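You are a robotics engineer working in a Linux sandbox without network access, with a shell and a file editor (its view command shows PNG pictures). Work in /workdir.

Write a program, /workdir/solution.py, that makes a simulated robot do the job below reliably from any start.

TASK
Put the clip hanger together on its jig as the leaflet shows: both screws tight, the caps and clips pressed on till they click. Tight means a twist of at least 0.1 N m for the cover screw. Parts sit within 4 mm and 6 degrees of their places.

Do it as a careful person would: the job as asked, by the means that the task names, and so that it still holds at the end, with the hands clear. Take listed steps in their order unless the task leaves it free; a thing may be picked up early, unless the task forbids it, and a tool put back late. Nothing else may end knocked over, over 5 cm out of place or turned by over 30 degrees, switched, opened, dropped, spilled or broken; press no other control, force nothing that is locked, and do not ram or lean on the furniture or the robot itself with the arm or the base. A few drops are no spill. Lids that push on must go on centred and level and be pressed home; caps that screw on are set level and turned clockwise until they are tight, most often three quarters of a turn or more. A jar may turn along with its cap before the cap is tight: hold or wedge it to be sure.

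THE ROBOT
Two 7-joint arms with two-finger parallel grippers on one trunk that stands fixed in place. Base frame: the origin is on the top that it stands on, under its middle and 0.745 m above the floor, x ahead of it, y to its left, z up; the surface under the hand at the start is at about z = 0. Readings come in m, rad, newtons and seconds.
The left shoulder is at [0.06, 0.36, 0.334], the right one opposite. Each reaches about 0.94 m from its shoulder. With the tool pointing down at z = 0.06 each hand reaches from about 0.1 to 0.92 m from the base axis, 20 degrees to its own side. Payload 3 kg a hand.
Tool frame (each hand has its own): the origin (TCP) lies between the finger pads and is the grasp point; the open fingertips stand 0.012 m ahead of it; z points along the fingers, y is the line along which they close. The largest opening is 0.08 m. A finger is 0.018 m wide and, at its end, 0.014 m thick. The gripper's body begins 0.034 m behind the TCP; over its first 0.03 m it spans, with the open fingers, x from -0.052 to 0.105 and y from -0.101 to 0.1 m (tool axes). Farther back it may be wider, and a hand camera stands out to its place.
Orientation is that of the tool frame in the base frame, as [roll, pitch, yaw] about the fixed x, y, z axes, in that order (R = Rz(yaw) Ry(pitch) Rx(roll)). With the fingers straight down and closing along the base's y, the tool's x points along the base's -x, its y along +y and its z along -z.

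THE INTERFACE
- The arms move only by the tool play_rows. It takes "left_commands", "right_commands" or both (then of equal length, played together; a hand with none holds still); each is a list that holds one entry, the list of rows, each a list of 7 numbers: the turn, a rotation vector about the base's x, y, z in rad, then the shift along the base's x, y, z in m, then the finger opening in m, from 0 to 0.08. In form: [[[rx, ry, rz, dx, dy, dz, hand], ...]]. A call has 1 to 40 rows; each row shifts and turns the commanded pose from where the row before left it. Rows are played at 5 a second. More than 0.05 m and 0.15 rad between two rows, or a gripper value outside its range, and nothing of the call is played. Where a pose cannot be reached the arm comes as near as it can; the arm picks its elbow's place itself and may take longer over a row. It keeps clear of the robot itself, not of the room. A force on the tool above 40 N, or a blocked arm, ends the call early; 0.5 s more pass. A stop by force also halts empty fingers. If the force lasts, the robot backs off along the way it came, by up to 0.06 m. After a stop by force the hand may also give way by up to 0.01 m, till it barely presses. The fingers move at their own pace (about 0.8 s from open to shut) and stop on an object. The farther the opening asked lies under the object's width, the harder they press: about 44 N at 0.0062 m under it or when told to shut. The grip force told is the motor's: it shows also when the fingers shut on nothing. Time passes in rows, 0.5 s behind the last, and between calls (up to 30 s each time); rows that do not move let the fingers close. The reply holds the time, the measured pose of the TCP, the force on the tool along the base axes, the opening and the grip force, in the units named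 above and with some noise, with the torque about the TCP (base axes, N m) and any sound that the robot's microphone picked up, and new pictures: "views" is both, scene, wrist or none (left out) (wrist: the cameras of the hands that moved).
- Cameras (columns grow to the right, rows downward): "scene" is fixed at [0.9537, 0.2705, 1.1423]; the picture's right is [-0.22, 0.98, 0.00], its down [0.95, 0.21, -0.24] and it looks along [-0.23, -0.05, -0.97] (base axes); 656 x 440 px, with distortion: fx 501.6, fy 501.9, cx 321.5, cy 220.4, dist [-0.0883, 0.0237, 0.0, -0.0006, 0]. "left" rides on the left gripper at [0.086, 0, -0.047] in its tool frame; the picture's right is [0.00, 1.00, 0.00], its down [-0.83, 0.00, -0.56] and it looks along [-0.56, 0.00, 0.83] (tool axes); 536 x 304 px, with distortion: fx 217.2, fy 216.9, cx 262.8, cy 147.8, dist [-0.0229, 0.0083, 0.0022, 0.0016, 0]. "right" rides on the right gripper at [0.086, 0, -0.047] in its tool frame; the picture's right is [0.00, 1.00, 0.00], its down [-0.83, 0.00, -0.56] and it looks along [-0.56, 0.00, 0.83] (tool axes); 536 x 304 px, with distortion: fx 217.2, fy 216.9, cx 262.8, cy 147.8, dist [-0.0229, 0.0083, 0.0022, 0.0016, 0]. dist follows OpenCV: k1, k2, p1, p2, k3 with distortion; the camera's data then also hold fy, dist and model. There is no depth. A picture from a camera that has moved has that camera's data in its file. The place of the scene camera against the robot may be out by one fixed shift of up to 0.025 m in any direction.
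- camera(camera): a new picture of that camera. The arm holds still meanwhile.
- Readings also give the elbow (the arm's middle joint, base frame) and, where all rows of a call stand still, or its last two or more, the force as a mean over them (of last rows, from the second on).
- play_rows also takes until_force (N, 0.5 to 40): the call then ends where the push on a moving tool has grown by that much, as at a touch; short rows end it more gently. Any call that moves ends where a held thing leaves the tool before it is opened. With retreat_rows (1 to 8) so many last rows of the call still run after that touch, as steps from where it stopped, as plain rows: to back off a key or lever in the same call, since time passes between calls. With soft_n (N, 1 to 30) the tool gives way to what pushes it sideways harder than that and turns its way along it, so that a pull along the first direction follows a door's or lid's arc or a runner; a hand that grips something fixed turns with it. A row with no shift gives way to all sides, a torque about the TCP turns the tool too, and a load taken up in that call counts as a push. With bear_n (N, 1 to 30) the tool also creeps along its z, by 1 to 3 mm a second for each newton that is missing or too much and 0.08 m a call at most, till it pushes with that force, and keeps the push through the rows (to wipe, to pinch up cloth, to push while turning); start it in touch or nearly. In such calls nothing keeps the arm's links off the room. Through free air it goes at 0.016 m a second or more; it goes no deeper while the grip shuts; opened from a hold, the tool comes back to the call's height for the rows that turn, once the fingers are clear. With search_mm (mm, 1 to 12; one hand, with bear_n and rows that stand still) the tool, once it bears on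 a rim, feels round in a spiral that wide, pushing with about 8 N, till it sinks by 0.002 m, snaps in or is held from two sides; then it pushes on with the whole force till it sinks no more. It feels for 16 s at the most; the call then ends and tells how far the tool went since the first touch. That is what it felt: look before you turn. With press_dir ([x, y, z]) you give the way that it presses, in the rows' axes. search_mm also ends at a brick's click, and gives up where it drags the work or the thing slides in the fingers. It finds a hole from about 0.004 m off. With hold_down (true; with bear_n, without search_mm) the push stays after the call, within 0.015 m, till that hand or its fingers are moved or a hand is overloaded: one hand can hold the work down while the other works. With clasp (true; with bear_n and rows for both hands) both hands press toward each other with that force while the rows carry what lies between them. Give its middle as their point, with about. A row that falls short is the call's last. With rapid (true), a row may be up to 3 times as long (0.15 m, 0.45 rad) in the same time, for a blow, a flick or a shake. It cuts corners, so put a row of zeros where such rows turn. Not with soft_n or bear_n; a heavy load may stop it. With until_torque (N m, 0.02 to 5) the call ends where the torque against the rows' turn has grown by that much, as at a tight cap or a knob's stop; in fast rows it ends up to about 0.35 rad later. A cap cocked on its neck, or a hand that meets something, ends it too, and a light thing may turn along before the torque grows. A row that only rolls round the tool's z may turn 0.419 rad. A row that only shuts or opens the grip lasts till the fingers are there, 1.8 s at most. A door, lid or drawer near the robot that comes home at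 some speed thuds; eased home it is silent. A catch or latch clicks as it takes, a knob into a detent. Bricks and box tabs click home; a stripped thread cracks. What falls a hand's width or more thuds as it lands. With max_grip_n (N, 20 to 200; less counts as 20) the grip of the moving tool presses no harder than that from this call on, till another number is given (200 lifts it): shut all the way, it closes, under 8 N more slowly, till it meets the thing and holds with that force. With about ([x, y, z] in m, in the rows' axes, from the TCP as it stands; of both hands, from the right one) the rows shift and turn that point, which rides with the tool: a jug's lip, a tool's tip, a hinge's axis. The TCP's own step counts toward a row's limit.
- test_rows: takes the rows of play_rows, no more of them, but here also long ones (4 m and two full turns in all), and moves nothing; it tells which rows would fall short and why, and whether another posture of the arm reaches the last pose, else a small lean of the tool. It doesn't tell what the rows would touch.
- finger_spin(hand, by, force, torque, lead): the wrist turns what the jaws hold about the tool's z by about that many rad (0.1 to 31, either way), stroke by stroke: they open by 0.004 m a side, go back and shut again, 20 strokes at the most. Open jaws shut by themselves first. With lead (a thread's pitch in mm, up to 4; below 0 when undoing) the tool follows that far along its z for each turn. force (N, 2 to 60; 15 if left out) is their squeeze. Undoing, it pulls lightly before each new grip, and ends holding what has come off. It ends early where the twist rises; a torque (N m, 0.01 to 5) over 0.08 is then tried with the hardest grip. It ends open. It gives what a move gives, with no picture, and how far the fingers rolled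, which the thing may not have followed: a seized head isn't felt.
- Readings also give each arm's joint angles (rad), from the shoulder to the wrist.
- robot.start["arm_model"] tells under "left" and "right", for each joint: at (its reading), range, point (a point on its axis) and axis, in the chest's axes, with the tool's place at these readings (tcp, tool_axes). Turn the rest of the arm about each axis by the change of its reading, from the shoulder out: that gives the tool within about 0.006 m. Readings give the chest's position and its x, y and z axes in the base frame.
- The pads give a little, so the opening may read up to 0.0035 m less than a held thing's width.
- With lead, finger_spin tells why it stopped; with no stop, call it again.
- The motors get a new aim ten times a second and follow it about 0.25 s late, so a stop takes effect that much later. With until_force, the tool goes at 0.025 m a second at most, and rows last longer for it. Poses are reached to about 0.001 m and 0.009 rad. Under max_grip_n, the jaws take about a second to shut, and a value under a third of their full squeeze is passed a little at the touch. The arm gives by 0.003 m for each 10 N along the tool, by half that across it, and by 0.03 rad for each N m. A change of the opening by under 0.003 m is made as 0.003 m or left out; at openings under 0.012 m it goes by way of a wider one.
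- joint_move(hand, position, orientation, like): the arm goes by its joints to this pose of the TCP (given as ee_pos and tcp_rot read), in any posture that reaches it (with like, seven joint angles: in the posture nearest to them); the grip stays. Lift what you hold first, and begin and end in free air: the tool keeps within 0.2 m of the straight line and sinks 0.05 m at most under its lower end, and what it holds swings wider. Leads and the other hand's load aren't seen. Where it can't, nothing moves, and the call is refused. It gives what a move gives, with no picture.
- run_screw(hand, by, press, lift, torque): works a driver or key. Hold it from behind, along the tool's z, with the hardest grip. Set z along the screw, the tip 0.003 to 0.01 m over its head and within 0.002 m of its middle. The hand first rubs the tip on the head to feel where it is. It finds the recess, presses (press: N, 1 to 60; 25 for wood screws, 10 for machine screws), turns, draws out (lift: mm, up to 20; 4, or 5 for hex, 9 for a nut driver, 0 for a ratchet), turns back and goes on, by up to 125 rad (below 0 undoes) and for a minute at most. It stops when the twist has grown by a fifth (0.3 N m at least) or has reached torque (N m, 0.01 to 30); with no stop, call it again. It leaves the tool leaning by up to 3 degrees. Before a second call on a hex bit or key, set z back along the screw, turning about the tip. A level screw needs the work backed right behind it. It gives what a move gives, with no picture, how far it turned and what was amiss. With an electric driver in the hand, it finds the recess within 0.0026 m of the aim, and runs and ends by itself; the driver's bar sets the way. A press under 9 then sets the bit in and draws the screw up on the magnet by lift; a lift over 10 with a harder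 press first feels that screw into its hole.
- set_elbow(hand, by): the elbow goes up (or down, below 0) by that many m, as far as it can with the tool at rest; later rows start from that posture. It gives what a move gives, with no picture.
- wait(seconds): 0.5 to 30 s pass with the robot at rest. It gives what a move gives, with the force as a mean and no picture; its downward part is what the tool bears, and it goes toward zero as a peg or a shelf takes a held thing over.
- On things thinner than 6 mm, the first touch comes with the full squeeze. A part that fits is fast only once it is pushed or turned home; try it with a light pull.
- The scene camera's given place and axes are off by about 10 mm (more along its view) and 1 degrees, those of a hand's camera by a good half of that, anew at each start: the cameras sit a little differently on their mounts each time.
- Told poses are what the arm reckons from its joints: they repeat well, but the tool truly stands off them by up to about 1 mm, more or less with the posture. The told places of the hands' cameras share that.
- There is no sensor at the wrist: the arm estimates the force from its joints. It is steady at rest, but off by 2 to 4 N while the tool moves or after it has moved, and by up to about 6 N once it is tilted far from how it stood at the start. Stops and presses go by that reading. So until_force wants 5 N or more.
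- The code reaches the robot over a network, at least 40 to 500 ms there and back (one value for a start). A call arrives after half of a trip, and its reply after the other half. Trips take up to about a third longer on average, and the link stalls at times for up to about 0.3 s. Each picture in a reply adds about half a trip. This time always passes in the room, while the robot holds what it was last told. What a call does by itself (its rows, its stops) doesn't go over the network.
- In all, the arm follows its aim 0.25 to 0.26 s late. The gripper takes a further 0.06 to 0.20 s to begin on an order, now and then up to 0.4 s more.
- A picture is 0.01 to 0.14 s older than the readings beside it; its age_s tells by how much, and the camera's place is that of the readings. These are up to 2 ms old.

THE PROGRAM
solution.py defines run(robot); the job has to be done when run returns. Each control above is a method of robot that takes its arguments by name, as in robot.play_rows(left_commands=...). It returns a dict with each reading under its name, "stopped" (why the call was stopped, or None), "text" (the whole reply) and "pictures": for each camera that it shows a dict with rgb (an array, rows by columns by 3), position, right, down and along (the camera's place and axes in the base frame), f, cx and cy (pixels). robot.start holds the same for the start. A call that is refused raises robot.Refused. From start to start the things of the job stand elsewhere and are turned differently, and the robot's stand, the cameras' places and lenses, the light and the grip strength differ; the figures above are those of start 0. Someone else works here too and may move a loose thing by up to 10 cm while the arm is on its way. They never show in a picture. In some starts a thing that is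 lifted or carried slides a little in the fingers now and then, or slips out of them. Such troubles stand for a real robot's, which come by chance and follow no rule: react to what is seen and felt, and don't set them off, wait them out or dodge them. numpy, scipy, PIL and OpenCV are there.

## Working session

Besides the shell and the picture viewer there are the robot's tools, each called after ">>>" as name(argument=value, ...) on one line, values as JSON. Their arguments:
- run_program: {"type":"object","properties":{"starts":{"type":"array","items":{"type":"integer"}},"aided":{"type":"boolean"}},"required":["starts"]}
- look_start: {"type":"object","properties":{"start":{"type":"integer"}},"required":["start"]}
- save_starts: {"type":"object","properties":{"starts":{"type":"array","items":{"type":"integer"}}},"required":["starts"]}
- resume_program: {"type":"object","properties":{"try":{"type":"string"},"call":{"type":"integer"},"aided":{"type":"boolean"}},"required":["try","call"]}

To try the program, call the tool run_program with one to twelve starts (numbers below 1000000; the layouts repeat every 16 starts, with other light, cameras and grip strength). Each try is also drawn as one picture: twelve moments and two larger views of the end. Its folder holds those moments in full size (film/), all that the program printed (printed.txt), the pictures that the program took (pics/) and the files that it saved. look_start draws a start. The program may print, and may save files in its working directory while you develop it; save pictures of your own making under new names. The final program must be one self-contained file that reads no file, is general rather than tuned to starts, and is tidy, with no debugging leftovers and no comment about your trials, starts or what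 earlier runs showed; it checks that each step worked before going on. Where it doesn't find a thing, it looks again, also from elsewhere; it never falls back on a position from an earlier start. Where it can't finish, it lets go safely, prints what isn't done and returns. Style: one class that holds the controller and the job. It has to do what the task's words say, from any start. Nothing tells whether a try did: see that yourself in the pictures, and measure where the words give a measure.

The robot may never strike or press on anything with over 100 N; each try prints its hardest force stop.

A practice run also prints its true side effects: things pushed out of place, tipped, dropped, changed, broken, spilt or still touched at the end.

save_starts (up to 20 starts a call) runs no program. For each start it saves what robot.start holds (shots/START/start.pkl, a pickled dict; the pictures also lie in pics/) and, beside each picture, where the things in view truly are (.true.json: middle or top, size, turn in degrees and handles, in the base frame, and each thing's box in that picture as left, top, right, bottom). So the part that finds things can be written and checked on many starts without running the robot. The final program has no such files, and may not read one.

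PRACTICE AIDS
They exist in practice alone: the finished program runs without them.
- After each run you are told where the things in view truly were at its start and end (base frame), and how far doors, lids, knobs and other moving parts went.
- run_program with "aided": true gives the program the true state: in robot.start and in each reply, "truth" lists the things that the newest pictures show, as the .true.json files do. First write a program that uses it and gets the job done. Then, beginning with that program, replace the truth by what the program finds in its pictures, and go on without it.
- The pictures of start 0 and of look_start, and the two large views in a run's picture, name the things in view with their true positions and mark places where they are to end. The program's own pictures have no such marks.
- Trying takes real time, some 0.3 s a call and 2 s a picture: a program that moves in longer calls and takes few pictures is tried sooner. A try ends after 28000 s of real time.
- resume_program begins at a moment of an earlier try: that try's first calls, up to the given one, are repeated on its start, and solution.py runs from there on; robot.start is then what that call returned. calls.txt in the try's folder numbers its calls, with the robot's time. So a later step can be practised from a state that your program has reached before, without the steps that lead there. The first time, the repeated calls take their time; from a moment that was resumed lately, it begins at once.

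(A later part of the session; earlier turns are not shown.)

```bash
cd /workdir && cat src/a_geometry* src/b_models* src/c_camera*
```

```text
"""Puts the clip hanger together on its jig.

Lengths are in mm, angles in degrees and poses are 4 x 4 matrices in the base frame. The jig's frame has its
origin on the table under the middle of the yoke's nest, x along the yoke and y toward the hook.
"""
from types import SimpleNamespace

import cv2
import numpy as np
from scipy import ndimage
from scipy.optimize import least_squares
from scipy.spatial import cKDTree
from scipy.spatial.transform import Rotation

inv = np.linalg.inv
norm = np.linalg.norm


# ---------------------------------------------------------------- geometry

def shift(x=0.0, y=0.0, z=0.0):
    matrix = np.eye(4)
    matrix[:3, 3] = x, y, z
    return matrix


def spin(x=0.0, y=0.0, z=0.0):
    """The turn by a rotation vector."""
    matrix = np.eye(4)
    matrix[:3, :3] = cv2.Rodrigues(np.radians([x, y, z], dtype=float))[0]
    return matrix


def frame(x=0.0, y=0.0, z=0.0, yaw=0.0):
    return shift(x, y, z) @ spin(z=yaw)


def turn_of(pose):
    return Rotation.from_matrix(pose[:3, :3]).as_rotvec(degrees=True)


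def yaw_of(pose):
    return np.degrees(np.arctan2(pose[1, 0] - pose[0, 1], pose[0, 0] + pose[1, 1]))


def tilt_of(pose):
    return np.degrees(np.arccos(np.clip(pose[2, 2], -1, 1)))


def level(pose):
    return frame(*pose[:3, 3], yaw_of(pose))


def wrap(angle):
    return (angle + 180) % 360 - 180


def apply(pose, points):
    return np.asarray(points, float) @ pose[:3, :3].T + pose[:3, 3]


def unit(vectors):
    return vectors / np.maximum(norm(vectors, axis=-1, keepdims=True), 1e-9)


def nudge(pose, step):
    """The pose shifted by step[:3] and turned about its origin by step[3:], both along the base's axes."""
    moved = spin(*step[3:6]) @ pose
    moved[:3, 3] = pose[:3, 3] + step[:3]
    return moved


def gap(start, end):
    """The step by which nudge takes start to end."""
    return np.r_[end[:3, 3] - start[:3, 3], turn_of(end @ inv(start))]


def best_of(trials):
    """Of tuples that begin with a score, the one with the highest."""
    return max(trials, key=lambda trial: trial[0])


def box(x, y, length, width):
    return [(x + sx * length / 2, y + sy * width / 2) for sx, sy in ((-1, -1), (1, -1), (1, 1), (-1, 1))]


def arc(x, y, radius, angles):
    return [(x + radius * np.cos(a), y + radius * np.sin(a)) for a in np.radians(angles)]


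def disc(x, y, diameter):
    return arc(x, y, diameter / 2, np.arange(0, 360, 20))


def mirrored(outline):
    return [(-x, y) for x, y in outline[::-1]]


def strip(a, b, width):
    """The outline of a straight piece from a to b."""
    a, b = np.array(a, float), np.array(b, float)
    side = unit(b - a)[::-1] * [width / 2, -width / 2]
    return [a + side, b + side, b - side, a - side]


def rim(outline, z, step=4.0, trim=3.0):
    """Edge samples (point, outward normal, tangent) along a counter-clockwise outline, clear of its corners."""
    corners = np.array(outline, float)
    samples = []
    for a, b in zip(corners, np.roll(corners, -1, axis=0)):
        length, along = norm(b - a), unit(b - a)
        count = max(1, round((length - 2 * trim) / step))
        for s in length / 2 + (np.arange(count) - (count - 1) / 2) * (length - 2 * trim) / count:
            samples.append([*(a + s * along), z, along[1], -along[0], 0, *along, 0])
    return np.array(samples)


def bore(x, y, diameter, z, count=14):
    """Edge samples round a hole; their normals point into it."""
    return np.array([[x + c * diameter / 2, y + s * diameter / 2, z, -c, -s, 0, -s, c, 0]
                     for c, s in arc(0, 0, 1, np.arange(count) * 360 / count)])


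def carried(pose, edges):
    """Edge samples as they lie in the frame in which their thing has this pose."""
    return np.c_[apply(pose, edges[:, :3]), edges[:, 3:6] @ pose[:3, :3].T, edges[:, 6:] @ pose[:3, :3].T]


# ---------------------------------------------------------------- the robot and the work

HANDS = ("left", "right")
DOWN = np.diag([-1.0, 1.0, -1.0, 1.0])
LENS = np.array([-86.0, 0.0, 47.0])
SIGHT = np.array([0.5624, 0.0, -0.8269])
TIP = 12.0
WIDE = 80.0
STIFFNESS = 2.4
JOINT_MARGINS = [0.15] * 6 + [0.03]
PARKS = {"left": frame(430, 620, 320), "right": frame(430, -480, 320)}
CORNER = np.array([-200.0, -900.0])
BODY = np.array([(x, y, z) for x in (-30, -10, 10, 30) for y in range(-102, 103, 12) for z in (34, 95)]
                + [(x, y, z) for x in (43, 55) for y in (-15, 0, 15) for z in (43, 83)]
                + [(x, y, z) for x in (-112, -101, -90, -78) for y in (-17, -6, 6, 17) for z in (50, 85)]
                + [(x, 0, 70) for x in (-66, -54, -42)]
                + [(x, y, z) for x, y in disc(0, 0, 110) for z in (100, 160)], float)
BALL = np.array([(0, 0, -1)] + [(x, y, z) for radius, z in ((1.41, -0.71), (2, 0)) for x, y in disc(0, 0, radius)[::2]])


def model(solids, edges=None, grips=(), colours=(), face=(), levels=(0, 0), turn=360, rods=()):
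    """A thing's shape in its own frame.

    solids: convex prisms (outline, bottom, top); edges: what the cameras measure; grips: how it can be held;
    face: the outlines that have its colours from above, between the two levels; turn: its symmetry;
    rods: its round brass pieces (one end, the other end, radius).
    """
    skin = [(*point, z) for outline, low, high in solids for z in (low, high)
            for a, b in zip(outline, np.roll(outline, -1, axis=0))
            for point in np.linspace(a, b, int(norm(b - a) / 10) + 1, endpoint=False)]
    low, high = np.min(skin, axis=0), np.max(skin, axis=0)
    prisms = [np.array([(x, y, z) for x, y in outline for z in (low, high)], float) for outline, low, high in solids]
    return SimpleNamespace(prisms=prisms, edges=edges, grips=grips, colours=colours, face=face, levels=levels, turn=turn,
                           rods=rods, skin=np.array(skin), middle=(low + high) / 2, size=norm(high - low))


def grip(x, y, z, yaws, width, slack, cost=0.0):
    """Grips at one place, with the fingertips down at z or up to slack higher; those at no cost suit assembly."""
    return [SimpleNamespace(pose=frame(x, y, z, yaw), width=width, slack=slack, cost=cost, play=2) for yaw in yaws]


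def screw_model():
    """A lying screw is moved in any grip; to stand it up, the leaning fingers take its head by their tips."""
    grips = grip(3, 0, 0.5, [0, 180], 11, 2, 1) + grip(1, 0, 0.5, [30, -30, 150, -150], 14, 2, 2)
    grips += grip(0, 0, 0.5, [90, -90], 17, 2, 2) + grip(0, 0, 0.5, [60, -60, 120, -120], 17, 2, 2.5)
    for each in grips:
        each.pose, each.play = inv(LYING) @ each.pose, 8
    upright, = grip(0, 0, 13, [0], 11, 0)
    upright.pose = upright.pose @ spin(y=-29) @ shift(-4, 0, -2.3)
    return model([(disc(0, 0, 4.4), 0, 2), (disc(0, 0, 5.6), 2, 11), (disc(0, 0, 11), 11, 15)], None, grips + [upright],
                 turn=1)


def arm_model(side):
    def sided(outline):
        return outline if side > 0 else mirrored(outline)

    root = sided([(9, -18), (55, -20), (60, 16), (9, 18)])
    limb = sided([(55, -20), (165, -75), (182, -72), (184, -54), (60, 16)])
    outline = sided([(9, -18), (55, -20), (165, -75), (182, -72), (184, -54), (60, 16), (9, 18)])
    outward = 90 + 90 * side
    return model([(root, 0, 14), (limb, 0, 14), (disc(side * STUD[0], STUD[1], 6), 14, 33)],
                 np.vstack([rim(outline, 14, trim=5), bore(side * 24, 0, 11.5, 14, 20), bore(side * 46, 0, 5.7, 14)]),
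                 grip(side * 35, -1, 4, [outward], 36, 3) + grip(side * 35, -1, 4, [outward + 180], 36, 3, 2)
                 + [each for x, y, width, cost in ((85, -17, 33, 1), (115, -32, 31, 1), (150, -51, 29, 2))
                    for each in grip(side * x, y, 3, [-side * 28, 180 - side * 28], width, 6.5, cost)]
                 + grip(side * STUD[0], STUD[1], 16, ROUND, 6, 2, 5), ["wood", "brass"], [root, limb], (1, 13))


def hook_model():
    block = box(0, 0, 16.1, 32.4)
    path = [(0, 19), (0, 44), (4, 51.9)] + arc(0, 77.8, 23.8, np.linspace(-50, 205, 14))
    wire = [strip(a, b, 3.6) for a, b in zip(path, path[1:])]
    return model([(block, 0, 14)] + [(piece, 5.8, 9.4) for piece in wire],
                 np.vstack([rim(block, 14, 2.5, 2.5), bore(0, 0, 6.3, 14)]),
                 grip(0, 16, 3, [-90], 16, 4) + grip(0, 5, 3, [-90, 90], 16, 7, 1), ["brass", "wire"], [block] + wire,
                 (6, 7), rods=[((*a, 7.6), (*b, 7.6), 1.8) for a, b in zip(path, path[1:])])


def bar_model():
    half = [(137, -35), (177, -7), (177, 10), (160, 10), (130, -21)]
    pieces = [box(0, -28, 270, 14), half, mirrored(half)]
    return model([(piece, 0, 12) for piece in pieces] + [(box(x, -28, 4, 13), 12, 15) for x in RIDGES],
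                 np.vstack([rim(half + mirrored(half), 12, 6, 5)]),
                 grip(0, -28, 2, [0, 180], 14, 3) + [each for x, cost in ((-30, 0.6), (30, 0.6), (-55, 0.9), (55, 0.9))
                    for each in grip(x, -28, 2, [0, 180], 14, 3, cost)], ["brown"], pieces, (1, 11))


LYING = shift(z=4.3) @ spin(y=74) @ shift(z=-7.5)
ROUND = range(0, 360, 30)
STUD = 166.0, -59.8
RIDGES = -100, -70, 70, 100
PLATE_TOP = 12.0
PLATE = box(0, -11, 390, 200)
BLOCKS = ([(box(x, y, 24, 6), PLATE_TOP, 16.4) for x in (-35, 35) for y in (-22, 22)]
          + [(box(x, 0, 6, 24), PLATE_TOP, 16.4) for x in (-60, 60)]
          + [(box(x, -55, 40, 40), PLATE_TOP, 16.2) for x in (-160, 160)] + [(box(0, 78, 64, 8), PLATE_TOP, 21.8)])
GUIDES = [(side * x, y) for side in (-1, 1) for x, y in ((5.5, 38), (131, -21), (115, -57))]
BOLTS = [(side * 183, y) for side in (-1, 1) for y in (77, 30)]
FITTINGS = (BLOCKS + [(disc(x, y, 7), PLATE_TOP, 31) for x, y in GUIDES]
            + [(disc(x, y, 14), PLATE_TOP, 14) for x, y in BOLTS])
BOARD_BLOCKS = [(box(-35, 103.5, 60, 8), 8, 18), (box(-35, -83, 20, 84), 8, 17),
                (box(40, 47, 38, 10), 8, 18), (box(40, 117, 38, 10), 8, 18)]
FLAT = box(0, 0, 110, 34)
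MODELS = {
    "jig": model([(PLATE, 0, PLATE_TOP)] + FITTINGS, np.vstack([rim(outline, z, trim=2.0) for outline, _, z in BLOCKS]),
                 (), ["wood"], [outline for outline, _, _ in BLOCKS], (14, 16)),
    "blocks": model(FITTINGS),
    "plate": model([(PLATE, 0, PLATE_TOP)], None, (), ["green"], [PLATE], (8, PLATE_TOP), 180),
    "board": model([(box(0, 0, 140, 295), 0, 8)] + BOARD_BLOCKS, 
                   np.vstack([rim(outline, z) for outline, _, z in BOARD_BLOCKS[:2]]), (), ["wood", "brass"],
                   [box(0, 0, 140, 295)], (2, 8), 180),
    "leaflet": model([(box(0, y, 430, 9), 0, min(272, 20 + 1.73 * y)) for y in range(-4, 165, 8)]
                     + [(box(0, 180, 430, 40), 0, 10)]),
    "screwdriver": model([(disc(0, 0, 95), 0, 40), (disc(0, 0, 60), 0, 108)], None, (), ["red"],
                         [disc(0, 0, 34)], (75, 95), 1),
    "base": model([(disc(0, 0, 190), 0, 700)]),
    "yoke": model([(FLAT, 0, 4), (disc(0, 0, 5.5), 4, 15.5)] + [(disc(x, 0, 10), 4, 18) for x in (-24, 24)]
                  + [(disc(x, 0, 4.5), 4, 23) for x in (-46, 46)],
                  np.vstack([rim(FLAT, 4, trim=4)] + [bore(x, 0, 5.1, 18) for x in (-24, 24)]),
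                  grip(0, 0, 0.5, [0, 180], 34, 1.2)
                  + [each for x in (-24, 24) for each in grip(x, 0, 6, [-30, 0, 30, 150, 180, 210], 10, 4, 1)],
                  ["brass"], [FLAT], (1, 4), 180),
    "hook": hook_model(),
    "right arm": arm_model(1),
    "left arm": arm_model(-1),
    "cover": model([(FLAT, 0, 5)],
                   np.vstack([rim(FLAT, 5, trim=4)] + [bore(side * x, 0, diameter, 5) for side in (-1, 1)
                                                       for x, diameter in ((24, 6.6), (46, 5.8))]),
                   grip(0, 0, 0.5, [0, 180], 34, 1.5), ["brass"], [FLAT], (1, 4), 180),
    "screw": screw_model(),
    "bar": bar_model(),
    "cap": model([(disc(0, 0, 16), 0, 13), (disc(0, 0, 12), 13, 16)], None, grip(0, 0, 3, ROUND, 16, 5),
                 ["brass"], [disc(0, 0, 16)], (3, 11), 1),
    "clip": model([(box(0, -10, 24, 61.5), 0, 14)], rim(box(0, -10, 24, 61.5), 14, 3, 2.5),
                  grip(0, -19, 4, [90, -90], 24, 4) + grip(0, -10, 4, [0, 180], 62, 4, 2), (),
                  [box(0, -10, 24, 61.5)], (0, 14))}

PANELS = ([(-94, 35), (30, 15), (44, 64), (-80, 84)], box(126.5, 49, 115, 58),
          [(-197, 216), (-114, 202), (-105, 235), (-187, 248)], [(-196, 32), (-115, 18), (-106, 49), (-188, 64)],
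          box(-100, 120, 200, 46), [(5, 120), (87, 106), (96, 139), (14, 152)], box(0, 204, 200, 41),
          [(106, 120), (187, 106), (197, 139), (115, 152)], [(106, 207), (188, 193), (197, 226), (115, 239)])
PARTS = ["cover", "yoke", "right arm", "left arm", "bar", "hook", "cap", "cap", "clip", "clip", "screw", "screw"]
SURE = {"clip": 0.66, "screw": 0.5, "hook": 0.4, "cap": 0.5}
NEAR = {"bar": 220, "left arm": 160, "right arm": 160, "screw": 100, "cap": 110, "clip": 120}
SLIDES = [(x, z, pitch) for x in (-5, 0, 5) for z in (0, -4, -8) for pitch in (-9, 0, 9)]
LEVEL = 5, 5, 0.01, 0.01, 0.01, 5
FREE = 5, 5, 5, 8, 8, 5


# ---------------------------------------------------------------- pictures

def project(view, points):
    """Pixels of points in the base frame; points behind the camera land far outside the picture."""
    local = (points - view.pose[:3, 3]) @ view.pose[:3, :3]
    depth = np.maximum(local[..., 2], 1.0)
    flat = local[..., :2] / depth[..., None]
    inner = flat / np.maximum(norm(flat, axis=-1, keepdims=True) / 1.5, 1)
    x, y = inner[..., 0], inner[..., 1]
    k1, k2, p1, p2, k3 = view.lens
    r = x * x + y * y
    scale = r * (k1 + r * (k2 + r * k3))
    bend = x * scale + 2 * p1 * x * y + p2 * (r + 2 * x * x), y * scale + p1 * (r + 2 * y * y) + 2 * p2 * x * y
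    pixels = (flat + np.stack(bend, -1)) * view.matrix.diagonal()[:2] + view.matrix[:2, 2]
    return np.where(local[..., 2:] > 1.0, pixels, -1e4)


def shadow(view, prism):
    """The outline in the picture of that part of a convex body which lies in front of the camera."""
    depth = (prism - view.pose[:3, 3]) @ view.pose[:3, 2] - 5
    front, back = np.flatnonzero(depth > 0), np.flatnonzero(depth <= 0)
    cuts = [prism[a] + (prism[b] - prism[a]) * depth[a] / (depth[a] - depth[b]) for a in front for b in back]
    if not len(front):
        return np.full((1, 1, 2), -999, np.int32)
    return cv2.convexHull(project(view, np.vstack([prism[front]] + cuts)).round().astype(np.int32))


def ground(view, pixels, z):
    """Where the rays through pixels meet the level plane at height z."""
    flat = cv2.undistortPoints(np.asarray(pixels, float).reshape(-1, 1, 2), view.matrix, view.lens)[:, 0]
    rays = np.c_[flat, np.ones(len(flat))] @ view.pose[:3, :3].T
    return view.pose[:3, 3] + rays * ((z - view.pose[2, 3]) / np.minimum(rays[:, 2:], -1e-3))


def sample(image, pixels, smooth=cv2.INTER_LINEAR):
    """The image's values at an array of pixels of any shape; zero outside the image."""
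    pixels = np.asarray(pixels, np.float32)
    values = cv2.remap(image, pixels.reshape(-1, pixels.shape[-2], 2), None, smooth)
    return values.reshape(pixels.shape[:-1] + image.shape[2:])


def ramp(values, low, high):
    return np.clip((values - low) / (high - low), 0, 1)
```

```bash
cd /workdir && cat src/d_vision*
```

```text
RED = np.float32([1, 0, 0])
YELLOW = np.float32([0.7, 0.7, -1.4])
TINTS = {"bar": np.float32([2, -2, 0])}


def colours(rgb, cast):
    """Maps from 0 to 1 of the work's colours in a picture with this colour cast."""
    rgb = cv2.GaussianBlur(rgb, (0, 0), 0.7) + 4
    warm = np.log(rgb[..., 0] / rgb[..., 1]) - cast[0]
    yellow = np.log(rgb[..., 1] / rgb[..., 2]) - cast[1]
    light = rgb.mean(2)
    warm = np.maximum(warm, 0.19 * ramp(rgb[..., 0], 240, 255) * ramp(yellow, 0.15, 0.3) - (rgb[..., 0] < 240))
    brass = ramp(yellow - 2 * warm + ramp(rgb[..., 1], 220, 245), 0.12, 0.26) * ramp(warm, -0.1, -0.04)
    brass *= ramp(yellow, 0.2, 0.35) * ramp(light, 25, 40)
    brown = ramp(1.2 * warm - yellow, -0.06, 0.03)
    wood = np.float32(ramp(warm, 0.04, 0.11) * ramp(yellow, 0.14, 0.26) * ramp(light, 25, 45) * (1 - brown))
    maps = {"green": ramp(-warm, 0.08, 0.16) * ramp(yellow, 0.03, 0.1) * ramp(light, 15, 25),
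            "wood": wood * (1 - brass),
            "brass": brass,
            "wire": cv2.morphologyEx(wood, cv2.MORPH_TOPHAT, np.ones((7, 7))),
            "brown": brown * ramp(warm, 0.1, 0.22) * ramp(-warm, -0.8, -0.65),
            "red": ramp(warm - yellow, 0.3, 0.45) * ramp(light, 15, 25),
            "print": ramp(-warm, 0.0, 0.06) * ramp(yellow, 0.04, 0.1),
            "grey": ramp(-np.hypot(warm, yellow), -0.16, -0.08)}
    return {name: np.float32(image) for name, image in maps.items()}


def cast_of(rgb):
    """The colour cast of a picture, from its greyest pixels."""
    rgb = cv2.blur(rgb, (3, 3)).reshape(-1, 3) + 4
    chroma = -np.diff(np.log(rgb[(rgb.mean(1) > 55) & (rgb.mean(1) < 200)]))
    cast = np.zeros(2)
    for reach in (0.22, 0.12, 0.06):
        cast = np.median(chroma[norm(chroma - cast, axis=1) < reach], axis=0)
    return cast


def masked(view, things, margin):
    """The view without the pixels that show these things, or lie within about margin mm of them."""
    clear = view.clear.copy()
    for thing in things:
        distance = norm(apply(thing.pose, thing.model.middle) - view.pose[:3, 3])
        grown = min(int(2 * margin * view.matrix[0, 0] / distance), 60)
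        for prism in thing.model.prisms:
            hull = shadow(view, apply(thing.pose, prism))
            cv2.fillConvexPoly(clear, hull, 0)
            cv2.polylines(clear, [hull], True, 0, grown + 1)
    return SimpleNamespace(**{**vars(view), "clear": clear})


def plane(centre, reach, cell, z):
    """A square grid of points on the level plane at height z; x grows with the column and y with the row."""
    steps = np.arange(-reach, reach + cell, cell)
    return np.stack(np.broadcast_arrays(centre[0] + steps[None], centre[1] + steps[:, None], z), -1)


def match(flat, template, grid, yaws):
    """Slides and turns a template over a map on a grid; returns the best score and its pose."""
    middle = (len(template) - 1) / 2
    trials = []
    for yaw in yaws:
        turned = cv2.warpAffine(template, cv2.getRotationMatrix2D((middle, middle), -yaw, 1), template.shape)
        _, score, _, (column, row) = cv2.minMaxLoc(cv2.filter2D(flat, -1, turned, borderType=cv2.BORDER_CONSTANT))
        trials.append((score, frame(*grid[row, column, :2], 0, yaw)))
    return best_of(trials)


def stencil(outlines, cell, band=6.0, slack=2.0):
    """A template that is positive inside the outlines and negative in a band around them; a perfect fit gives 1."""
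    fine = cell / 3
    half = 3 * int((max(norm(outline, axis=1).max() for outline in outlines) + slack + band) / cell + 2) + 1
    inside = np.zeros((2 * half + 1,) * 2, np.uint8)
    for outline in outlines:
        cv2.fillPoly(inside, [np.round((np.array(outline) / fine + half) * 16).astype(np.int32)], 1, shift=4)
    away = ndimage.distance_transform_edt(1 - inside) * fine
    around = (away > slack) & (away <= slack + band)
    weights = np.float32(0.5 * inside / inside.sum() - 0.5 * around / around.sum())
    return 9 * cv2.resize(weights, None, fx=1 / 3, fy=1 / 3, interpolation=cv2.INTER_AREA)


def evidence(view, kind):
    return np.minimum(sum(view.maps[colour] for colour in MODELS[kind].colours), 1)


def mosaic(views, images, grid):
    """The images laid out on the grid; where they overlap, the one that looks straight down counts most."""
    total, weights = 0, 1e-9
    for view, image in zip(views, images):
        pixels = project(view, grid)
        steepness = (view.pose[2, 3] / norm(grid - view.pose[:3, 3], axis=2)) ** 8
        weight = np.float32(steepness * (sample(view.clear, pixels) > 0.99))
        total, weights = total + weight * sample(image, pixels), weights + weight
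    return np.float32(total / weights)


def gradient(image):
    return np.dstack([cv2.Scharr(np.float32(image), -1, *axis) / 32 for axis in ((1, 0), (0, 1))])


def slopes(rgb, clear):
    """The direction in which a picture gets darker, fading out where it is nearly even."""
    field = -gradient(cv2.GaussianBlur(np.log(rgb[..., 2] + rgb[..., 0] + 20), (0, 0), 0.9))
    return np.float32(field / np.hypot(norm(field, axis=2), 0.04)[..., None] * clear[..., None])


def spot_colour(views, kind, centre, reach, floor, cell, yaws=None):
    """The likeliest pose of a part that lies at the height floor, by its colour, after its score."""
    part = MODELS[kind]
    images = [2 * evidence(view, kind) - 1 for view in views]
    grid = plane(centre, reach + part.size / 2, cell, floor)
    flat = np.minimum(*(mosaic(views, images, grid + (0, 0, z)) for z in part.levels))
    template = stencil([np.array(outline) - part.middle[:2] for outline in part.face], cell)
    if yaws is None:
        yaws = np.linspace(0, part.turn, int(part.turn * part.size / cell / 200) + 1, endpoint=False)
    score, pose = match(flat, template, grid, yaws)
    return score, pose @ shift(*-part.middle[:2], floor)


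def spot_clip(view, centre, reach, floor):
    """The likeliest pose of a clip, by how much darker it gets all round its grey top, after its score."""
    part, cell = MODELS["clip"], 1.25
    grid = plane(centre, reach + part.size / 2, cell, floor + part.levels[1])
    pixels = project(view, grid)
    grey = cv2.dilate(sample(view.maps["grey"], pixels), np.ones((3, 3)))
    seen = cv2.erode(np.float32(sample(view.clear, pixels) > 0.99), np.ones((5, 5)))
    field = slopes(np.abs(sample(view.rgb, pixels)), seen * grey)
    outflow = gradient(field[..., 0])[..., 0] + gradient(field[..., 1])[..., 1]
    outline = np.array(part.face[0]) - part.middle[:2]
    inside = np.maximum(stencil([outline], cell), 0)
    template = inside / inside.max() * cell / cv2.arcLength(np.float32(outline), True)
    score, pose = match(outflow, template, grid, range(0, 180, 5))
    return score, pose @ shift(*-part.middle[:2], floor)


def spot_screw(view, centre, reach, floor):
    """The likeliest place of a screw, as a small grey speck on a bright ground, after its score."""
    grid = plane(centre, reach + 20, 1.0, floor + 6)
    pixels = project(view, grid)
    seen = np.float32(sample(view.clear, pixels) > 0.99)
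    rgb, grey = sample(view.rgb, pixels), cv2.dilate(sample(view.maps["grey"], pixels), np.ones((5, 5)))
    bright = max(np.percentile(view.rgb[..., 2], 75), 50)
    field = gradient(cv2.GaussianBlur(rgb[..., 2] / bright, (0, 0), 1.0))
    x, y = np.moveaxis(field, 2, 0) * cv2.erode(seen, np.ones((7, 7))) * grey
    a, b, c = (cv2.GaussianBlur(product, (0, 0), 4.0) for product in (x * x, x * y, y * y))
    strength = np.sqrt(np.maximum((a + c) / 2 - np.hypot((a - c) / 2, b), 0))
    lit = cv2.blur((rgb.max(2) > 0.45 * bright) * seen, (41, 41)) / np.maximum(cv2.blur(seen, (41, 41)), 0.1)
    _, score, _, (column, row) = cv2.minMaxLoc(strength * ramp(lit, 0.45, 0.6))
    return 10 * score, shift(*grid[row, column, :2], floor) @ LYING


def silhouette(view, part, pose):
    """Edge samples, in the part's frame, along its outline as the camera sees it."""
    eye = apply(inv(pose), view.pose[:3, 3])
    hulls, samples = [], []
    for prism in part.prisms:
        pixels = np.float32(project(view, apply(pose, prism)))
        ring = cv2.convexHull(pixels, returnPoints=False).ravel()
        hulls.append(pixels[ring])
        for a, b in zip(ring, np.roll(ring, -1)):
            tangent = unit(prism[b] - prism[a])
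            normal = unit(np.cross(tangent, prism[a] - eye))
            normal *= np.sign(normal @ (prism[a] - prism.mean(0)))
            count = min(round(norm(pixels[b] - pixels[a]) / 4 + 0.2), 40)
            samples += [[*(prism[a] + (k + 0.5) / count * (prism[b] - prism[a])), *normal, *tangent] for k in range(count)]
    samples = np.array(samples).reshape(-1, 9)
    beside = project(view, apply(pose, samples[:, :3] + 0.8 * samples[:, 3:6]))
    return samples[[all(cv2.pointPolygonTest(hull, tuple(pixel), False) < 0 for hull in hulls) for pixel in beside]]


def flanks(view, part, pose):
    """Edge samples, in the part's frame, along both sides of its rods as the camera sees them."""
    eye = apply(inv(pose), view.pose[:3, 3])
    samples = []
    for a, b, radius in part.rods:
        along = unit(np.subtract(b, a))
        for point in np.linspace(a, b, max(int(norm(np.subtract(b, a)) / 4), 2) + 2)[1:-1]:
            normal = unit(np.cross(along, point - eye))
            samples += [[*(point + side * radius * normal), *(side * normal), *along] for side in (-1, 1)]
    return np.array(samples)


def layers_of(view, kind, pose):
    """What fit needs to find a part in a view."""
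    part = MODELS[kind]
    layers = [(view, view.rgb @ TINTS.get(kind, RED), part.edges)]
    return layers + [(view, view.rgb @ YELLOW, flanks(view, part, pose))] if part.rods else layers


def traced(view, edges, pose):
    """The pixels of edge samples, with the directions along the edge and outward across it."""
    pixels, ahead, outside = (project(view, apply(pose, edges[:, :3] + step))
                              for step in (0, 0.2 * edges[:, 6:], 0.2 * edges[:, 3:6]))
    along = unit(ahead - pixels)
    across = along[:, ::-1] * [1, -1]
    return pixels, along, across * np.sign(((outside - pixels) * across).sum(1))[:, None]


def search(views, part, poses, reach, step):
    """Tries the poses at level shifts up to reach; returns how well the best one's edges show, and that pose."""
    offsets = plane((0, 0), reach, step, 0).reshape(-1, 3)
    fields = [slopes(view.rgb, view.clear) for view in views]
    trials = []
    for pose in poses:
        scores = 0
        for view, field in zip(views, fields):
            edges = silhouette(view, part, pose) if part.edges is None else part.edges
            if len(edges):
                pixels = project(view, apply(pose, edges[:, :3]) + offsets[:, None])
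                scores = scores + (sample(field, pixels) * traced(view, edges, pose)[2]).sum(2).mean(1) / len(views)
        trials.append((np.max(scores), shift(*offsets[np.argmax(scores)]) @ pose))
    return best_of(trials)


def find_edges(view, image, edges, pose, reach):
    """Seeks each edge sample, bright inside and dark outside, within reach pixels along its normal.

    Returns the pixels found, the normals in the picture, the contrast and whether the sample is in sight.
    """
    pixels, along, across = traced(view, edges, pose)
    steps = np.arange(-reach - 0.75, reach + 0.76, 0.25)
    line = pixels[:, None] + steps[:, None] * across[:, None]
    profile = sum(sample(image, line + side * along[:, None], cv2.INTER_CUBIC) for side in (-0.7, 0, 0.7)) / 3
    fall = profile[:, :-4] - profile[:, 4:]
    peaks = np.where((fall[:, 1:-1] >= fall[:, :-2]) & (fall[:, 1:-1] >= fall[:, 2:]), fall[:, 1:-1], 0)
    index = (peaks * (1 - 0.4 * (steps[3:-3] / reach) ** 2)).argmax(1)
    rows = np.arange(len(edges))
    before, top, after = (fall[rows, index + k] for k in range(3))
    offset = steps[3:-3][index] + np.clip(0.125 * (before - after) / np.minimum(before - 2 * top + after, -1e-6),
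                                          -0.25, 0.25)
    seen = sample(view.clear, line).min(1) > 0.99
    return pixels + offset[:, None] * across, across, peaks[rows, index] * seen, seen


def misfit(view, edges, pose, found):
    """How many pixels each edge that was found lies from where the pose puts it."""
    pixels, across, contrast, _ = found
    return ((project(view, apply(pose, edges[:, :3])) - pixels) * across).sum(1)[contrast > 4]


def fit(layers, pose, spread, reaches):
    """Refines a pose by edges; layers holds triples of a view, an image of it and the edge samples to seek there.

    spread tells how far each of the pose's six numbers may be off, along the thing's own axes.
    Returns the pose and the share of the edges in sight that agree with it.
    """
    spread = np.array(spread, float)
    x = np.zeros(6)
    for reach in reaches:
        found = [find_edges(view, image, edges, pose @ nudge(np.eye(4), x), reach) for view, image, edges in layers]

        def residuals(x):
            trial = pose @ nudge(np.eye(4), x)
            return np.concatenate([misfit(view, edges, trial, each) for (view, _, edges), each in zip(layers, found)]
                                  + [x / spread])

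        x = least_squares(residuals, x, loss="cauchy", f_scale=0.25 * max(reach, 2), x_scale=spread, max_nfev=10).x
    errors = np.abs(residuals(x)[:-6])
    return pose @ nudge(np.eye(4), x), ramp(-errors, -1.3, -0.3).sum() / max(sum(seen.sum() for *_, seen in found), 8)


def calibrate(views, guesses, leeway):
    """Fits the camera's error on its mount and the jig's place to pictures of the jig's blocks."""
    edges = MODELS["jig"].edges
    spread = np.r_[6, 6, 6, 1, 1, 1, leeway, leeway, leeway / 4]
    found = []
    for view, guess in zip(views, guesses):
        own, _ = fit([(view, view.rgb @ RED, edges)], guess, (30, 30, 10, 3, 3, 5), (5, 3, 2, 1.5))
        found.append(find_edges(view, view.rgb @ RED, edges, own, 1.5))

    def jig_at(x):
        return guesses[0] @ frame(x[6], x[7], 0, x[8])

    def residuals(x):
        for view in views:
            view.pose = view.told @ nudge(np.eye(4), x[:6])
        return np.concatenate([misfit(view, edges, jig_at(x), each) for view, each in zip(views, found)]
                              + [0.5 * x / spread])

    x = np.zeros(9)
    for loss in ("linear", "soft_l1"):
        x = least_squares(residuals, x, loss=loss, f_scale=0.3, x_scale=spread).x
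    return nudge(np.eye(4), x[:6]), jig_at(x), np.median(np.abs(residuals(x)))


def find_leaflet(views, jig):
    """Finds the leaflet on its stand, somewhere behind the jig, by the green panels on its paper."""
    spots = np.array([(u, v) for u in range(-203, 204, 14) for v in range(4, 270, 12)], float)
    inside = np.any([[cv2.pointPolygonTest(np.float32(panel), tuple(spot), False) > 0 for spot in spots]
                     for panel in PANELS], axis=0)
    weights = np.where(inside, 1 / inside.sum(), -1 / (~inside).sum())
    face = np.c_[spots[:, 0], spots[:, 1] * 0.5, 6 + spots[:, 1] * 0.866]
    maps = [cv2.GaussianBlur(view.maps["print"] * view.clear, (0, 0), 1.5) for view in views]
    best = jig @ shift(0, 270)
    for reach, step, turn in ((360, 12, 6), (18, 4, 1.5), (6, 2, 0.5)):
        steps = np.arange(-reach, reach + 1, step)
        offsets = np.array([(x, y, 0) for x in steps for y in steps if abs(y) < 200], float)
        trials = []
        for yaw in turn * np.arange(-6, 7):
            points = apply(best, offsets[:, None] + apply(spin(z=yaw), face))
            scores = sum(sample(image, project(view, points)) @ weights for view, image in zip(views, maps))
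            trials.append((scores.max(), best @ frame(*offsets[scores.argmax()], yaw)))
        score, best = best_of(trials)
    return score, best


def spot(views, kind, centre, reach, floor):
    """The likeliest pose of a part within reach of the centre, after its score."""
    if MODELS[kind].colours:
        cell = np.clip(reach / 200, 1.0, 3.0) if MODELS[kind].size < 200 else 2.0 + (reach > 200)
        return spot_colour(views, kind, centre, reach, floor, cell)
    finder = spot_clip if kind == "clip" else spot_screw
    return best_of([finder(view, *((centre, reach) if reach < 330 else (view.pose[:2, 3], 330)), floor)
                    for view in views])


def refine(views, kind, pose, spread):
    """A part's exact pose from a rough one, and the share of its edges that agree with it."""
    part = MODELS[kind]
    share = 0
    if part.colours:
        images = [100 * cv2.GaussianBlur(evidence(view, kind), (0, 0), 0.8) for view in views]
        for reaches in ((9, 6), (4, 2)):
            pose, share = fit([(view, image, silhouette(view, part, pose)) for view, image in zip(views, images)],
                              pose, spread, reaches)
    if part.edges is not None:
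        pose, share = fit([layer for view in views for layer in layers_of(view, kind, pose)], pose, spread, (4, 2.5, 1.5))
    return pose, share


def refine_screw(views, middle, floor):
    """The pose of a screw that lies near the middle, after how well its outline shows."""
    part = MODELS["screw"]
    score, pose = search(views, part, [frame(*middle[:2], floor, yaw) @ LYING for yaw in range(0, 360, 15)], 5, 0.7)
    for reaches in ((3, 2), (2, 1.5)):
        layers = [(view, view.rgb @ RED, carried(LYING, silhouette(view, part, pose))) for view in views]
        pose = fit(layers, pose @ inv(LYING), LEVEL, reaches)[0] @ LYING
    return score, pose


def patch(view, pose, points):
    """The picture's brightness at points in a thing's frame, and whether nearly all of them are in sight."""
    pixels = project(view, apply(pose, points))
    return sample(view.rgb, pixels, cv2.INTER_CUBIC).mean(-1).clip(0) + 5, sample(view.clear, pixels).mean() > 0.9


def darkness(views, pose):
    """How dark a brass plate is where the cover has its outer holes and the yoke has pins, from 0 to 1."""
    trials = [(-np.inf, 0)]
    for view in views:
        patches = [patch(view, pose, plane((x, 0), 7, 0.5, 4)) for x in (-46, 46)]
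        if all(seen for _, seen in patches):
            trials.append((-norm(view.pose[:3, 3] - pose[:3, 3]),
                           1 - np.mean([np.percentile(light, 3) / np.median(light) for light, _ in patches])))
    return best_of(trials)[1]


def jaw_sign(view, pose):
    """Above zero if a clip has its jaw where its pose puts it, below zero if at the other end.

    The jaw's half is the shorter one, and from the side it shows a dark band over a bright line.
    """
    eye = apply(inv(pose), view.pose[:3, 3])
    rises = []
    for low in (-37, -5):
        light, seen = patch(view, pose, np.array([[(np.sign(eye[0]) * 12, low + y, z) for y in range(23)]
                                                  for z in np.arange(12, 0, -0.5)]))
        profile = np.log(np.median(light, axis=1))
        rises.append((profile - np.minimum.accumulate(profile)).max() if seen else np.nan)
    offsets = np.linspace(-3, 3, 61)
    light, seen = patch(view, pose, np.array([[(x, y - 10, 14) for x in range(-8, 9)] for y in offsets]))
    groove = offsets[ndimage.gaussian_filter1d(light.mean(1), 4).argmin()] * seen
    aside = abs(eye[0]) > 12 + eye[2] / 5
    return aside * np.nan_to_num(rises[0] - rises[1]) - 0.5 * groove * (abs(groove) < 2.5)
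```

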